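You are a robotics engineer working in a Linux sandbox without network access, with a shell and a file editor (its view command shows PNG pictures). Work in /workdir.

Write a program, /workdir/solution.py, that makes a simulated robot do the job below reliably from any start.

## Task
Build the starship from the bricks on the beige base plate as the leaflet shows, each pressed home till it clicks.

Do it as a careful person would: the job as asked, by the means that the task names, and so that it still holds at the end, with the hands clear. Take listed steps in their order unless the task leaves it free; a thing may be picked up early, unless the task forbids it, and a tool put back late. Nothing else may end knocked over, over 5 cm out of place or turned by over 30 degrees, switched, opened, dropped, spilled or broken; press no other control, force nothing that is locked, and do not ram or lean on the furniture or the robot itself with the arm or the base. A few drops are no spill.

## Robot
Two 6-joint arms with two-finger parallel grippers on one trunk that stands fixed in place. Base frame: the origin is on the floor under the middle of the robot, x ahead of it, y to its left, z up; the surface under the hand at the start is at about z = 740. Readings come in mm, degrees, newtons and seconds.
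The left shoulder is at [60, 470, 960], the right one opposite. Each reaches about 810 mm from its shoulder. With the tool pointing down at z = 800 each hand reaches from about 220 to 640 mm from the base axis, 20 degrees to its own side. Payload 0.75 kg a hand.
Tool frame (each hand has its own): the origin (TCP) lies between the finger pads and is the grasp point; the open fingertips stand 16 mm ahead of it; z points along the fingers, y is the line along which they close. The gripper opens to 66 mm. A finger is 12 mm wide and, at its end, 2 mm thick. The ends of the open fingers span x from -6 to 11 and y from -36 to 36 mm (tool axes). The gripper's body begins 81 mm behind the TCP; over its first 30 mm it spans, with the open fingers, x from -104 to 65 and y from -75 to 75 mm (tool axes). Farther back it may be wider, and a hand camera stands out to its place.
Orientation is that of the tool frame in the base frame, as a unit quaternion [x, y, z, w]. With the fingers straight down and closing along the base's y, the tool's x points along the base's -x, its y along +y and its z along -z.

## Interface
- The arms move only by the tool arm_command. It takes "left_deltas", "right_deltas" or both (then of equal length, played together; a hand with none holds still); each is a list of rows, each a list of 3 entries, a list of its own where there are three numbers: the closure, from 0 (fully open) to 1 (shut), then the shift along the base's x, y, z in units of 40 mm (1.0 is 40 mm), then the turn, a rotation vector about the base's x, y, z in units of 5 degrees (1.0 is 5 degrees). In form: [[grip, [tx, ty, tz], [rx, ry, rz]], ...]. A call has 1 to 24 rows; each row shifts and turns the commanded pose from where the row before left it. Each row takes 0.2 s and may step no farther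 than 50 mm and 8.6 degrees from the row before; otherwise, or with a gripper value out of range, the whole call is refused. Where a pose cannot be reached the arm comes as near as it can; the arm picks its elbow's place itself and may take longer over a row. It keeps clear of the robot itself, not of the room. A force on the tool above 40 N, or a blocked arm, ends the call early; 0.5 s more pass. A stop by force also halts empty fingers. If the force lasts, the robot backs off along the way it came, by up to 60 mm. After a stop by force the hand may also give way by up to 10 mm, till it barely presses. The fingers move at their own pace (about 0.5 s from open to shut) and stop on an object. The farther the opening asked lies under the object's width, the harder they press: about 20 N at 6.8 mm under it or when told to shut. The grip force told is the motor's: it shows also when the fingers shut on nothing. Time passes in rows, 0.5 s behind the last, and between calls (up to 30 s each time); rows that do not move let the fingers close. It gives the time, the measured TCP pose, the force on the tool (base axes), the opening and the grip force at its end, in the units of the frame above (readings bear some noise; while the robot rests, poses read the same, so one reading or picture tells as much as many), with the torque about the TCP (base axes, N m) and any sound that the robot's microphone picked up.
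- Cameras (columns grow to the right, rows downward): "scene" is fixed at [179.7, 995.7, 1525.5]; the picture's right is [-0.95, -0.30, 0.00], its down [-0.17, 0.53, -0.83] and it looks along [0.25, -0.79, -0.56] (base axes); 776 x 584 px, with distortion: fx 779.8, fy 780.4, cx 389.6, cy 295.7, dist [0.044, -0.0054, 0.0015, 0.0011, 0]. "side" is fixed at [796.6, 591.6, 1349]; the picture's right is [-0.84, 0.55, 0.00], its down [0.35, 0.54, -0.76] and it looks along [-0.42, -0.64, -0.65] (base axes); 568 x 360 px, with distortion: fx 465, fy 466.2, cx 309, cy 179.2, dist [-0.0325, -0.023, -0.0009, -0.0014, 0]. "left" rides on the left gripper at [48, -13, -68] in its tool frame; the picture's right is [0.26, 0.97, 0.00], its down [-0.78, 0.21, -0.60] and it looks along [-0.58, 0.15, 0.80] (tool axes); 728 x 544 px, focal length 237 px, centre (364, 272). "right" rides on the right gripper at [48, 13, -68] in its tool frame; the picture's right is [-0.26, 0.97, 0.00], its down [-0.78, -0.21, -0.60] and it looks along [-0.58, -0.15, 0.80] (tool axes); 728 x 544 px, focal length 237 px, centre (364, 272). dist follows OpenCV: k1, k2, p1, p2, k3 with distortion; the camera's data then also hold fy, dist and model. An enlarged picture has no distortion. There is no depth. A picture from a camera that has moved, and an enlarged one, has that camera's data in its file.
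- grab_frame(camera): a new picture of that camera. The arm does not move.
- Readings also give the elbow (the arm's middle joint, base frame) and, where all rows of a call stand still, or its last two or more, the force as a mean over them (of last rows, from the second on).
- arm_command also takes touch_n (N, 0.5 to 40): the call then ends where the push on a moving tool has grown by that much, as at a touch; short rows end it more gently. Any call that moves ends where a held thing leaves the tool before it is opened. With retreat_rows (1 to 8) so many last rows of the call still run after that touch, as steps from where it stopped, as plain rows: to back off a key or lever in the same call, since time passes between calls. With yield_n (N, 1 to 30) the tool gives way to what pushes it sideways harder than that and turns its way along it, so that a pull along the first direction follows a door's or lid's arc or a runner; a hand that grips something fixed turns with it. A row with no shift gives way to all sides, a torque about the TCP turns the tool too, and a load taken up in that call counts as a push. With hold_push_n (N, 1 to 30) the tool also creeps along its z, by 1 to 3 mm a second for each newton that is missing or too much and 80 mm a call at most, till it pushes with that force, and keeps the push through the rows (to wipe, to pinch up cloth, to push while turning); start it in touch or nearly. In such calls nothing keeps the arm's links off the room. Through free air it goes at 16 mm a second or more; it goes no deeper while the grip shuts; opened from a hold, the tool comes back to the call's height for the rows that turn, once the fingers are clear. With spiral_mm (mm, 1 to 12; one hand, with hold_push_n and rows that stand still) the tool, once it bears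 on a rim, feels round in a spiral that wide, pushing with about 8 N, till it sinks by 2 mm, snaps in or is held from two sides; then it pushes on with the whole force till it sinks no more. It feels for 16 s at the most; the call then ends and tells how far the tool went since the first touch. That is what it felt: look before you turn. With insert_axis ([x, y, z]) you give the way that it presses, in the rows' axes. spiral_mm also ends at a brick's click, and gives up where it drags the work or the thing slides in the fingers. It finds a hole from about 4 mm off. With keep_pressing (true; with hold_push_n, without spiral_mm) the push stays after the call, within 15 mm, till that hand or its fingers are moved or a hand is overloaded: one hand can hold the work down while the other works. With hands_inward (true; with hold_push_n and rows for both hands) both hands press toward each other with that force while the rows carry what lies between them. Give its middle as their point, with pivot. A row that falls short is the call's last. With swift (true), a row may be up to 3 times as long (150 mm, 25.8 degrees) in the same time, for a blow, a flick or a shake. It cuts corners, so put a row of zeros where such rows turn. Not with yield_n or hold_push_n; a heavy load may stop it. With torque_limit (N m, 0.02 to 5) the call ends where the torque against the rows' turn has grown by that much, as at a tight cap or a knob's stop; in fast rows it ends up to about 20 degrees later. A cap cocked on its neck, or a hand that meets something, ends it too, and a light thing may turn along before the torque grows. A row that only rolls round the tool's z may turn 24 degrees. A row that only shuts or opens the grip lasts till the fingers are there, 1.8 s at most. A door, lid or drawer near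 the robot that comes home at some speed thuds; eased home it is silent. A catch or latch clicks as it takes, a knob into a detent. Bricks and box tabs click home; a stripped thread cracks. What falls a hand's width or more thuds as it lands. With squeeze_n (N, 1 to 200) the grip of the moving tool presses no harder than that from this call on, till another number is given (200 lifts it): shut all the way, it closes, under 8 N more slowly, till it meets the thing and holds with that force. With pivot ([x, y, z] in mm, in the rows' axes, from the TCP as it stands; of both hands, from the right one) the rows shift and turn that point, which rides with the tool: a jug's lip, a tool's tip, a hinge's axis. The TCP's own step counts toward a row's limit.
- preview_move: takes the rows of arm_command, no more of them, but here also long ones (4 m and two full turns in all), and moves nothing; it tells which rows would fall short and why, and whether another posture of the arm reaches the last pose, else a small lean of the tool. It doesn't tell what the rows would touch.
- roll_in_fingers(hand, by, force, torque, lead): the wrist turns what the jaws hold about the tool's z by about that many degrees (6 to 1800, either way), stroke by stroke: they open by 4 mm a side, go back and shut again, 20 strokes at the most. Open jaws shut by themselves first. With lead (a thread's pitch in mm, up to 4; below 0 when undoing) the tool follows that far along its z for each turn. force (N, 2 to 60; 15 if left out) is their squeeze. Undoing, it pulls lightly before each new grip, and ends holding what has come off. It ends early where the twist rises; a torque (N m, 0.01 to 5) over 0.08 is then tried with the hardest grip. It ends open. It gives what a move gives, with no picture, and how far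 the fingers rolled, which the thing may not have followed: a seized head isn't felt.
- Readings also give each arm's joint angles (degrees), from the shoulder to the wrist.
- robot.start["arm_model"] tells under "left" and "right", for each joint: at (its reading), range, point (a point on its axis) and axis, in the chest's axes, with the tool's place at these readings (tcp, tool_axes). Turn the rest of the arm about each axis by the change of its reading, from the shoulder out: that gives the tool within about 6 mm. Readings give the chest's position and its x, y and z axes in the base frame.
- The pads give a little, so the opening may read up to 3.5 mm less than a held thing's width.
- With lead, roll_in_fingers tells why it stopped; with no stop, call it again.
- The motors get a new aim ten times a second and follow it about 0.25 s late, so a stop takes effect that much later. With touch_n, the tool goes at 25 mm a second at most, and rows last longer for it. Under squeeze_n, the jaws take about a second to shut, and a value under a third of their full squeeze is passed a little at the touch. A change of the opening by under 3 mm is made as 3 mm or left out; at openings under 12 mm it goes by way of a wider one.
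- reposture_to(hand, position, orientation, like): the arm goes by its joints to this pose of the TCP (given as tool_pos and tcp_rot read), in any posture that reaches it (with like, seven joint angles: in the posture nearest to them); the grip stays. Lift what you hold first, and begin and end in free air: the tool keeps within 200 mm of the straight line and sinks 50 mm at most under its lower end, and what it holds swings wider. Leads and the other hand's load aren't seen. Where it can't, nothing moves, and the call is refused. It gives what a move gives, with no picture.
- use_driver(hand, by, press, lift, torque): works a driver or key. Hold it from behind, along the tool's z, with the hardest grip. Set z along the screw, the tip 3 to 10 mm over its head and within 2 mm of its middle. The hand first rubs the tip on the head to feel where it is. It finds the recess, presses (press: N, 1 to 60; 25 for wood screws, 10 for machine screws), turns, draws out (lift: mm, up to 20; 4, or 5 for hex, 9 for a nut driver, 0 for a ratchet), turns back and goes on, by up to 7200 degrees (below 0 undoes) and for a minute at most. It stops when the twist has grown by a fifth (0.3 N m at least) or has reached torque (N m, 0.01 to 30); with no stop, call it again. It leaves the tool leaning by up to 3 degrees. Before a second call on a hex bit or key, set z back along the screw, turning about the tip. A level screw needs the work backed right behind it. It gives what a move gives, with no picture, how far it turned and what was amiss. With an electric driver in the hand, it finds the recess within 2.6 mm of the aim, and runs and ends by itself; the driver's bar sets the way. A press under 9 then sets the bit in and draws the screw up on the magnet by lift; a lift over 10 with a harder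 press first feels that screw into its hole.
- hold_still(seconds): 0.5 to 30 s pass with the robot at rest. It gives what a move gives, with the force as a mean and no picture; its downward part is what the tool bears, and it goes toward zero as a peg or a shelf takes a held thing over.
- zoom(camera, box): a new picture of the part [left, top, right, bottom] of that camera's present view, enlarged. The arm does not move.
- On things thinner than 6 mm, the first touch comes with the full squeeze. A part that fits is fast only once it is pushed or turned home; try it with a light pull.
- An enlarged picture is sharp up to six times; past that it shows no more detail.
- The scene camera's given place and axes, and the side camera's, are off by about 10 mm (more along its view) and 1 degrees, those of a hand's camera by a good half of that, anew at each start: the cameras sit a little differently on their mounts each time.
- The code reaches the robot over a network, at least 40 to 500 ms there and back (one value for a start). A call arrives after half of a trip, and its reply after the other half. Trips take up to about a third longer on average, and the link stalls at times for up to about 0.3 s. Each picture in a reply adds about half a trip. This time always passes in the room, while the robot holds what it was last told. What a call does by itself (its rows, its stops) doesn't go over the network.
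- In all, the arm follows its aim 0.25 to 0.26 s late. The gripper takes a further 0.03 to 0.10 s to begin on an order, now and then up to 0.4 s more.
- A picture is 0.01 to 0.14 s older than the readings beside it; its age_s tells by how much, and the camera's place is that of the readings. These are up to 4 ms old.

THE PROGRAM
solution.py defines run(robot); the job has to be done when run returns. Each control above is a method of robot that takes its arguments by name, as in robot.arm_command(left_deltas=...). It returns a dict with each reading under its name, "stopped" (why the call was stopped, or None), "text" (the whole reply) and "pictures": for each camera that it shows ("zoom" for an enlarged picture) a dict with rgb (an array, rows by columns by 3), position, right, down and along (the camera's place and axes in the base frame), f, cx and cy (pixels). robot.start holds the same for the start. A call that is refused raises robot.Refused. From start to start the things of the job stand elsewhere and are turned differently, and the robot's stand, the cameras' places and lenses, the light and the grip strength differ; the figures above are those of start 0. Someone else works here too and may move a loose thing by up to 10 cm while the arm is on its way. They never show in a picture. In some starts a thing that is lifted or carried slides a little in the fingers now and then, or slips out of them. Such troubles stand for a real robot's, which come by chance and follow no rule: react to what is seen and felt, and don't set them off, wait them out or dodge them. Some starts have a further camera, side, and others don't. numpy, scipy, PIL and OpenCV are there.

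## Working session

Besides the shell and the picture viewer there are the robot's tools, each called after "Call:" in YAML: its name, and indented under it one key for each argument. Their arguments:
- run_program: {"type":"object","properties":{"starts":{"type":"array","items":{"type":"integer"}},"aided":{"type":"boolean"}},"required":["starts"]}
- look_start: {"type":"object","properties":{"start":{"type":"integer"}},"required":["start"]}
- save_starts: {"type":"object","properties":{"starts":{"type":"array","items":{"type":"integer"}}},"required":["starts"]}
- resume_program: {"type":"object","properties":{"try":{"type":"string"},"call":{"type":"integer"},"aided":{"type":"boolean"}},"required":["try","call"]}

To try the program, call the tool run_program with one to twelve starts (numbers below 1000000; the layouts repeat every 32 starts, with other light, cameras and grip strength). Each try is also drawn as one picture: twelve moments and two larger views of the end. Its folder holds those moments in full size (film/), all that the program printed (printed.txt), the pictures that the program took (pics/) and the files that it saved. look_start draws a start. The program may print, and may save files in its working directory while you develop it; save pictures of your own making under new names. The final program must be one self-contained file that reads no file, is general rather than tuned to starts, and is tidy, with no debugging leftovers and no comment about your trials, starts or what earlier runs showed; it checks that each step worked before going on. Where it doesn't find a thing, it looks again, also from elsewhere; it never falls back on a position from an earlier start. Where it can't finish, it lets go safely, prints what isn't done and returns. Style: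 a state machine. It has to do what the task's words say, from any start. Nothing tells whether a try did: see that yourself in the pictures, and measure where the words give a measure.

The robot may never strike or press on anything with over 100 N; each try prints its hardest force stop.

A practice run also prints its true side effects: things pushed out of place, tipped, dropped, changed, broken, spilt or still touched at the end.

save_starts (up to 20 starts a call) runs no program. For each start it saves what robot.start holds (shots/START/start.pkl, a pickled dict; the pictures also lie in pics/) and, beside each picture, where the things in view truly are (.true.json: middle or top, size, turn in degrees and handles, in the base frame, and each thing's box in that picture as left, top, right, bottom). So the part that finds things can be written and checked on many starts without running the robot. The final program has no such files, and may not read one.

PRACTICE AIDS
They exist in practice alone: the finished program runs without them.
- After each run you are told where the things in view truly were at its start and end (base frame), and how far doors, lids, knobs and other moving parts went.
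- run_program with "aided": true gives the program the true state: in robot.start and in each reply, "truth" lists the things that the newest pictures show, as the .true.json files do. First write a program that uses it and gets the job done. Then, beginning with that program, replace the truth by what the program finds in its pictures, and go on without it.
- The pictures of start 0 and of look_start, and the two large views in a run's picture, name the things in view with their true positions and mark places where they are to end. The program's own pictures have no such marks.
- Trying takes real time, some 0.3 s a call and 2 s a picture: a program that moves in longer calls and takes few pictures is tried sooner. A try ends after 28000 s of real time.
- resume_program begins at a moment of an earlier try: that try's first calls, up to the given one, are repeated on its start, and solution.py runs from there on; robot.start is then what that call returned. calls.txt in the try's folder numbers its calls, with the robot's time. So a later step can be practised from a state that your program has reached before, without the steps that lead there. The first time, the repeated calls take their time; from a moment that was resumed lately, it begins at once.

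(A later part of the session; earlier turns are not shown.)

```bash
cd /workdir; cat dev/trace.py | head -120; python3 dev/summ.py 032_start45 | tail -20
```

```text
# ---- development only: logging ----
import pickle, time, traceback
np.set_printoptions(precision=1, suppress=True, linewidth=220)
LOG = open('log.txt', 'w'); PICS = []; T0 = time.time(); CALLS = [0]; TAG = ['']; B = [None]; STATS = Counter()
STOP_AFTER = 99; SNAPS = {}; RESUME = None
def log(*a):
    print('[%d]' % CALLS[0], *a, file=LOG); LOG.flush()
def wrap_(cls, name):
    def deco(f):
        inner = getattr(cls, name)
        def g(self, *a, **k): return f(inner, self, *a, **k)
        g.__name__ = name; setattr(cls, name, g)
    return deco
def bname(b): return '%s %s' % (b.colour, b.shape.name)
def tilt_of(T): return np.degrees(np.arctan2(-T[2, 0], -T[2, 2]))
def scene_state():
    b = B[0]; s = b.scene
    return dict(plate=s.plate, built=[LEAFLET.index(p) for p in s.built], bricks=[(k.colour, k.shape.name, k.pose) for k in s.bricks], held=b.held, cell=b.cell, loaded=b.arm.loaded,
                brick=b.plan and (b.plan.brick.colour, b.plan.brick.shape.name, b.plan.brick.pose))
@wrap_(Arm, 'zoom')
def _(inner, self, box):
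    p = inner(self, box)
    PICS.append(dict(n=CALLS[0], side=self.side, focal=p.focal, centre=p.centre, camera=p.camera, tool=self.tool, opening=self.opening,
                     joints=self.joints.copy(), offsets=self.offsets.copy(), mount=self.mount.copy(), tag=TAG[0], before=scene_state()))
    return p
@wrap_(Arm, 'note')
def _(inner, self, reply):
    if reply is not self.robot.start: CALLS[0] += 1
    inner(self, reply)
    if reply.get('heard'): log('     HEARD', reply['heard'])
    if reply.get('stopped'): log('     STOPPED', reply['stopped'][:110]); STATS['stop'] += 1
    extra = {k: v for k, v in reply.items() if not k.startswith(('left', 'right', 'chest', 'text', 'time', 'truth', 'pictures', 'arm_model', 'heard', 'stop')) and v}
    if extra: log('     reply', str(extra)[:300])
    for line in reply.get('text', '').split('\n'):
        key = ''.join(c for c in line[:40] if c.isalpha())
        if key not in SEEN or 'short' in line or 'reach' in line: SEEN.add(key); log('     text', line[:200])
SEEN = set()
@wrap_(Arm, 'travel')
def _(inner, self, target, *a):
    r = inner(self, target, *a); m = self.miss(target, TIPS)
    if np.linalg.norm(m[:3]) > 6 or np.linalg.norm(m[3:]) > 3: log('     travel miss', m, 'joints', self.joints.round())
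    return r
@wrap_(Arm, 'settle')
def _(inner, self, target, point, *a, **k):
    n = CALLS[0]; r = inner(self, target, point, *a, **k); log('   settle', r, CALLS[0] - n, self.miss(target, point)); return r
@wrap_(Arm, 'push')
def _(inner, self, force, *a, **k):
    r = inner(self, force, *a, **k); log('   push', force, 'F', self.reading('force')); return r
@wrap_(Arm, 'slide')
def _(inner, self, point, shift):
    j, P = self.joints, apply(self.tool, point); r = inner(self, point, shift); b = B[0]; C = (b.scene.plate @ b.cell)[:3, :3] * np.r_[b.corner, 1]
    log('      slide meant', (shift @ C)[:2], 'got', (apply(self.tool, point) - P) @ C, 'joints', np.int32(100 * (self.joints - j))); return r
MOVES = []
@wrap_(Arm, 'follow')
def _(inner, self, path, **kw):
    start, st = self.joints.copy(), self.slack.state.copy(); r = inner(self, path, **kw)
    MOVES.append(dict(n=CALLS[0], side=self.side, start=start, path=np.array(path), aim=self.aim.copy(), end=self.joints.copy(), kw=kw, ok=r, slack=st, tag=TAG[0], F=self.reading('force'), loaded=self.loaded)); return r
@wrap_(Planner, 'low_corners')
def _(inner, self, arm, held, part, cell):
    r = inner(self, arm, held, part, cell); T = self.scene.plate @ cell @ inverse(held)
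    log('   corners', [tuple(map(int, c)) for c in r], 'tilt %d heading %d bearing %d' % (tilt_of(T), heading_of(-T[:3, 0]), arm.chain.bearing(T[:3, 3])), 'J', arm.joints_for(T).round(), 'away', (self.scene.away_from_neighbour(part) @ cell[:3, :2]).round()); return r
@wrap_(Arm, 'calibrate_camera')
def _(inner, self):
    r = inner(self); log('   camera', r, difference(self.mount, self.told_mount)); return r
@wrap_(Scene, 'identify')
def _(inner, self, picture, spot, reach, known=None, leaning=()):
    t = time.process_time(); r = inner(self, picture, spot, reach, known, leaning); m = next(m for m in PICS[::-1] if m['camera'] is picture.camera and m['centre'][0] == picture.centre[0] and m['focal'] == picture.focal)
    m.update(spot=spot, reach=reach, found=r and (r.colour, r.shape.name, r.pose))
    log('   id', m['n'], spot.round(), 'none' if r is None else '%s %.2f %s down %s' % (bname(r), r.share, r.pose[:3, 3] - spot, -r.pose[2, :3]), '%.1fs' % (time.process_time() - t))
    return r
@wrap_(Builder, 'track')
def _(inner, self, picture, guess):
    old = self.scene.plate; r = inner(self, picture, guess); f = rate_pose(picture, self.scene.parts(), self.scene.plate)
    d = difference(self.scene.plate @ self.cell, old @ self.cell); d[:3] = d[:3] @ ((old @ self.cell)[:3, :3] * np.r_[self.corner, 1])
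    PICS[-1].update(plate=self.scene.plate); TRACK[0] = 'pl %.2f %.2f %s' % (f.share, f.outline, d[[0, 1, 2, 5]]) + (' LOST' * (not r))
    return r
TRACK = ['']
@wrap_(Builder, 'measure_hold')
def _(inner, self, guesses=(), blockers=()):
    old = self.held; r = inner(self, guesses, blockers); PICS[-1].update(fit=self.arm.tool @ self.held); d = difference(self.held, old)
    if guesses or not r or np.abs(d).max() > 0: log('   hold', r, '%.2f' % self.plan.brick.share, d, 'y %.2f' % self.held[1, 3], 'w', self.arm.opening, self.arm.reading('grip_force'))
    return r
@wrap_(Seat, '__init__')
def _(inner, s, place, where, eye):
    inner(s, place, where, eye); b = B[0]; PICS[-1].update(fit=where); o = s.offset(pivot_of(b.plan.brick.shape, b.corner)) * np.r_[b.corner, 1]
    log('   %-8s out [%.2f %.2f] h %.2f' % (TAG[0], *o), 'rot', turn_of(s.pose[:3, :3]), 'mid h %.2f mis %.2f' % (s.height, s.misfit(1.0)) if s.tilt < 6 else '', 'b %.2f' % b.plan.brick.share, TRACK[0], 'Fz', b.arm.reading('force')[2])
@wrap_(Builder, 'pry')
def _(inner, self):
    if self.on_studs: log('   PRY'); inner(self); log('   pried F', self.arm.reading('force'), 'w', self.arm.opening)
@wrap_(Builder, 'plate_rose')
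def _(inner, self, h):
    r = inner(self, h); log('   plate_rose', r); return r
@wrap_(Arm, 'wiggle')
def _(inner, self, *a):
    r = inner(self, *a); log('   wiggle F', self.reading('force')); return r
@wrap_(Arm, 'move_fingers')
def _(inner, self, opening, **k):
    r = inner(self, opening, **k)
    if k.get('squeeze_n', 200) < 200: log('   DRAG', self.opening, self.reading('grip_force'), difference(B[0].home, B[0].scene.plate))
    return r
@wrap_(Planner, 'tampings')
def _(inner, self, arm, part, cell, others):
    r = inner(self, arm, part, cell, others); k = B[0].tries['tamp']
    if k < len(r): log('   tamping %d/%d' % (k + 1, len(r)), 'at', apply(inverse(cell) @ r[k][0], r[k][1]), 'tilt %d' % tilt_of(r[k][0]), 'turn', arm.miss(self.scene.plate @ r[k][0], r[k][1])[3:])
    return r
@wrap_(Builder, 'find_plate')
def _(inner, self):
    old = self.scene.plate; r = inner(self); log('   find_plate', r is not None, difference(self.scene.plate, old)); return r
@wrap_(Planner, 'setting_down')
def _(inner, self, arm, *a):
    r = inner(self, arm, *a); log('   setting_down %.1f' % r[0], r[1][:3, 3].round(), 'tilt %d heading %d' % (tilt_of(r[1]), heading_of(-r[1][:3, 0]))); return r
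def traced(name):
    @wrap_(Builder, name)
    def _(inner, self):
        B[0] = self; TAG[0] = name; STATS[name] += 1; p = self.plan; info = ''; SNAPS.setdefault(CALLS[0], (name, freeze(self)))
        if name in ('inspect', 'grasp'):
            T = p.brick.pose @ p.askew
            info = '%s for %s at %s: %s cost %.1f%s tilt %d heading %d twist %d opening %d' % (bname(p.brick), p.part and p.part.step, p.brick.pose[:3, 3].round(), p.arm.side, p.cost, '!' * int(p.cramped), tilt_of(T), heading_of(-T[:3, 0]), np.linalg.norm(difference(p.held, p.askew)[3:]), p.opening)
 230 t 471 dk 2x4           2 r c4.3  t10  T9 LT9hhv 15 21 |1.17| TAMP 24*~ |-0.42|
 277 t 535 white 2x3S       3 r c13.1 t15  T13 LT13hv 15 21 |3.07| TAMP* 24 |3.36|
 321 t 595 white 2x4        4 r c0.4  t0   T0 LT0hv 15 21 |1.11| TAMP 24*~ |-0.03|
 367 t 654 white 2x4        4 r c7.4  t15  T13 LT13hhv 15 21 DRAG |0.84| TAMP 24*~ |-0.33|
 421 t 727 red 2x2S         5 r c2.5  t5   T4 LT4hhv 15 L PRY 8*T4hhv* 15 |-0.41|
 479 t 807 red 2x2S         5 l c11.2 t0    SET_DOWN
 497 t 841 red 2x2S         5 r c5.4  t15  T14 LT14hv* 15 |-0.54|
 529 t 890 grey 2x6         6 l c7.8  t0    SET_DOWN
 547 t 924 grey 2x6         6 r c2.2  t5   T5 LT5hv 15 21 |0.63| TAMP 24*~ |-0.06|
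 595 t 986 grey 2x6         6 r c32.8 t-24  SET_DOWN
 612 t1018 grey 2x6         6 r c22.5 t-29  SET_DOWN
 629 t1050 grey 2x6         6 r c3.6  t10  T9 LT9hv 15 21 |1.32| TAMP 24*~ |0.01|
 679 t1114 white 2x3        7 r c3.0  t9   T9 LT9hhv 15 21 |1.93| TAMP 24*~ |1.30|
 728 t1182 black 2x2        7 l c10.3 t0    SET_DOWN
 746 t1216 black 2x2        7 r c4.4  t10  T9 LT9hv* 15 |0.02|
 778 t1265 white 2x2S       8 l c11.2 t0    SET_DOWN
 802 t1307 white 2x2S       8 r c5.0  t15  T14 LT14hhhv 15 21 |2.48| TAMP 24*~ |1.03|
 851 t1377 black round      9 r c3.3  t0   T0 LT0hv 15 21* |0.15|
 888 t1428 black round      9 l c9.7  t0    SET_DOWN
 906 t1463 black round      9 r c3.8  t10  T9 LT9hhv~v~v L PRY 8T7(LOST)T-8(LOST)
```

```bash
cd /workdir; tail -75 runs/032_start45/log.txt | cut -c1-220
```

```text
[902] INSPECT t=1451 black round for 9 at [382.  18. 754.]: right cost 3.8 tilt 10 heading 61 twist 0 opening 24
[906]    id 906 [382.  18. 754.] black round 0.70 [ 0.4  0.2 -0.6] down [-0. -0. -1.] 1.4s
[906] GRASP t=1463 black round for 9 at [382.  18. 754.]: right cost 3.8 tilt 10 heading 60 twist 0 opening 24 corr [ 0.2  0.3 -0.6]
[912]    settle True 0 [-0.4  0.6 -0.5  0.2  0.2  0.2]
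[915]    hold True 0.82 [-0.5  0.   0.9  0.5 -0.8 -0.2] y 0.03 w 14.2 32.9
[915] APPROACH t=1475 cost 3.9
[915]    corners [(-1, -1), (1, -1)] tilt 9 heading 79 bearing 39 J [ 37.  54.  58.   6.  63. -42.] away [ 0. -1.]
[918]    hold True 0.67 [-0.2 -0.1  1.1  0.   0.6 -1.6] y -0.09 w 14.6 33.2
[918]    approach out [0.10 1.36] h 27.52 rot [ 8.5 -7.5  1.7]  b 0.67 pl 0.81 0.84 [-0.4  0.5  0.6 -0.1] Fz 1.9
[918] LAND t=1479 
[918]    corners [(-1, -1), (1, -1)] tilt 9 heading 77 bearing 39 J [ 37.  53.  59.   7.  62. -41.] away [ 0. -1.]
[922]    land     out [1.22 3.15] h -0.41 rot [ 8.6 -6.9 -0.3]  b 0.67 pl 0.76 0.84 [-0.9 -1.2  0.1  0.3] Fz 3.2
[923]       slide meant [-2.1 -4.1] got [-2.4 -4.7  0.4] joints [  21   16  -12    5 -131   -5]
[925]    hold True 0.59 [-0.2 -0.   0.1 -0.2 -2.1 -0.2] y -0.14 w 14.6 33.6
[925]    hook     out [-0.31 -0.67] h -0.13 rot [11.6 -7.8 -0.4]  b 0.59 pl 0.75 0.82 [-0.9 -1.4 -0.1  0.4] Fz 2.4
[926]       slide meant [1.2 1.6] got [ 0.9  1.8 -0.1] joints [-14   0 -12  15  76  -5]
[928]    hook     out [-0.31 -0.70] h -0.16 rot [11.2 -7.2 -0.3]  b 0.59 pl 0.75 0.82 [ 0.9  1.9 -0.1 -0.2] Fz 6.1
[931]    hold True 0.60 [ 0.9  0.4 -1.4 -1.4 -0.6 -1. ] y 0.26 w 14.6 32.7
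[931]    level    out [0.27 0.69] h 1.33 rot [1.2 0.9 0.9] mid h 1.36 mis 0.46 b 0.60 pl 0.77 0.85 [-0.5 -1.1 -0.3  0.4] Fz 3.5
[932]    wiggle F [5.0, 2.9, 5.9]
[934]    level    out [0.25 0.69] h 1.22 rot [1.2 0.6 1.1] mid h 1.27 mis 0.51 b 0.60 pl 0.75 0.84 [-1.9 -1.7 -0.  -1.2] Fz 5.9
[935]    wiggle F [-5.4, -3.9, 4.2]
[937]    level    out [0.32 0.69] h 1.09 rot [1.1 0.9 0.6] mid h 1.10 mis 0.68 b 0.60 pl 0.76 0.85 [ 1.3  0.4  0.3 -0.5] Fz 4.2
[937] LAND t=1503 
[937]    PRY
[938]    push 8 F [4.4, 2.7, 7.1]
[940]    push 0 F [3.5, 2.5, 0.6]
[940]    pried F [3.5, 2.5, 0.6] w 14.6
[940]    corners [(-1, -1), (1, -1)] tilt 7 heading 75 bearing 39 J [ 38.  55.  55.   3.  65. -36.] away [ 0. -1.]
[943]    hold True 0.58 [ -1.4  -0.2   0.3   0.7 -15.8   0.8] y 0.02 w 14.6 33.5
[943]    land     out [-0.57 0.48] h 18.68 rot [24.6 -8.6  0.3]  b 0.58 pl 0.13 0.17 [0. 0. 0. 0.] LOST Fz -1.8
[943] APPROACH t=1511 cost 63.5
[943]    corners [(-1, -1)] tilt -8 heading 76 bearing 39 J [ 41.  84.  -3.  -6. 107. -33.] away [ 0. -1.]
[946]    approach out [2.41 3.93] h 23.34 rot [ 8.7 -6.7 -0.2]  b 0.58 pl 0.14 0.12 [0. 0. 0. 0.] LOST Fz 0.6
[954]    find_plate False [0. 0. 0. 0. 0. 0.]
[954] Traceback (most recent call last):
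  File "solution.py", line 2556, in _
    try: r = inner(self)
             ~~~~~^^^^^^
  File "solution.py", line 2258, in approach
    if self.find_plate() is not None:
       ~~~~~~~~~~~~~~~^^
  File "solution.py", line 2439, in g
    def g(self, *a, **k): return f(inner, self, *a, **k)
                                 ~^^^^^^^^^^^^^^^^^^^^^^
  File "solution.py", line 2589, in _
    if r is None: raise RuntimeError('plate lost')
                  ^^^^^^^^^^^^^^^^^^^^^^^^^^^^^^^^
RuntimeError: plate lost

[954] Traceback (most recent call last):
  File "solution.py", line 2576, in run
    try: b.run()
         ~~~~~^^
  File "solution.py", line 1849, in run
    state = state()
  File "solution.py", line 2439, in g
    def g(self, *a, **k): return f(inner, self, *a, **k)
                                 ~^^^^^^^^^^^^^^^^^^^^^^
  File "solution.py", line 2556, in _
    try: r = inner(self)
             ~~~~~^^^^^^
  File "solution.py", line 2258, in approach
    if self.find_plate() is not None:
       ~~~~~~~~~~~~~~~^^
  File "solution.py", line 2439, in g
    def g(self, *a, **k): return f(inner, self, *a, **k)
                                 ~^^^^^^^^^^^^^^^^^^^^^^
  File "solution.py", line 2589, in _
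    if r is None: raise RuntimeError('plate lost')
                  ^^^^^^^^^^^^^^^^^^^^^^^^^^^^^^^^
RuntimeError: plate lost

[954] built 13 t=1553 real=4030 grasp=23 missed=0 set_down=9 dropped=0 lost=0 search=1 regrip=0 land=16 hook=38 level=15 press=14 tamp=9 stop=0
[954] {'reposture_to': 33, 'reposture_to#': 26, 'arm_command': 2754, 'arm_command#': 544, 'zoom': 796, 'zoom#': 384} cpu 250 21:20:39
```

```bash
cd /workdir/dev; python3 see.py -c3 032_start45 931 937 943 946 948 950; cat see.py | head -40
```

```text
"""see.py RUN_START n1 n2 ... : pictures of a run with the fits drawn in"""
from env import *
def parts_of(m): return [(PLATE,np.eye(4))]+[(LEAFLET[k].shape,LEAFLET[k].cell) for k in m['before']['built']]
def overlay(m,plain=False):
    p=picture_of(m); im=np.clip(p.rgb[...,::-1],0,255).astype(np.uint8).copy()
    if plain: return im
    if 'plate' in m: draw(p,parts_of(m),m['plate'],im,(255,255,0))
    if 'fit' in m: draw(p.unmasked(),[(SHAPES[m['before']['brick'][1]],np.eye(4))],m['fit'],im)
    if m.get('found'): draw(p,[(SHAPES[m['found'][1]],np.eye(4))],m['found'][2],im)
    if 'spot' in m: cv2.circle(im,tuple(np.int32(p.project(m['spot']))),4,(0,255,255),1)
    return im
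def metas(name): return {m['n']:m for m in run_pics('/workdir/runs/'+name)}
if __name__=='__main__':
    ims=[];L=[]; plain='-p' in sys.argv; cols=3; scale=0.66
    for a in sys.argv[1:]:
        if a.startswith('-c'): cols=int(a[2:]); scale=min(1,2/cols)
        elif a=='-p': pass
        elif '_' in a: M=metas(a); run=a
        else: m=M[int(a)]; ims.append(overlay(m,plain)); L.append('%s %s %s'%(run.split('start')[1],a,m['tag']))
    mont(ims,'/tmp/v.png',cols,scale,L)
```

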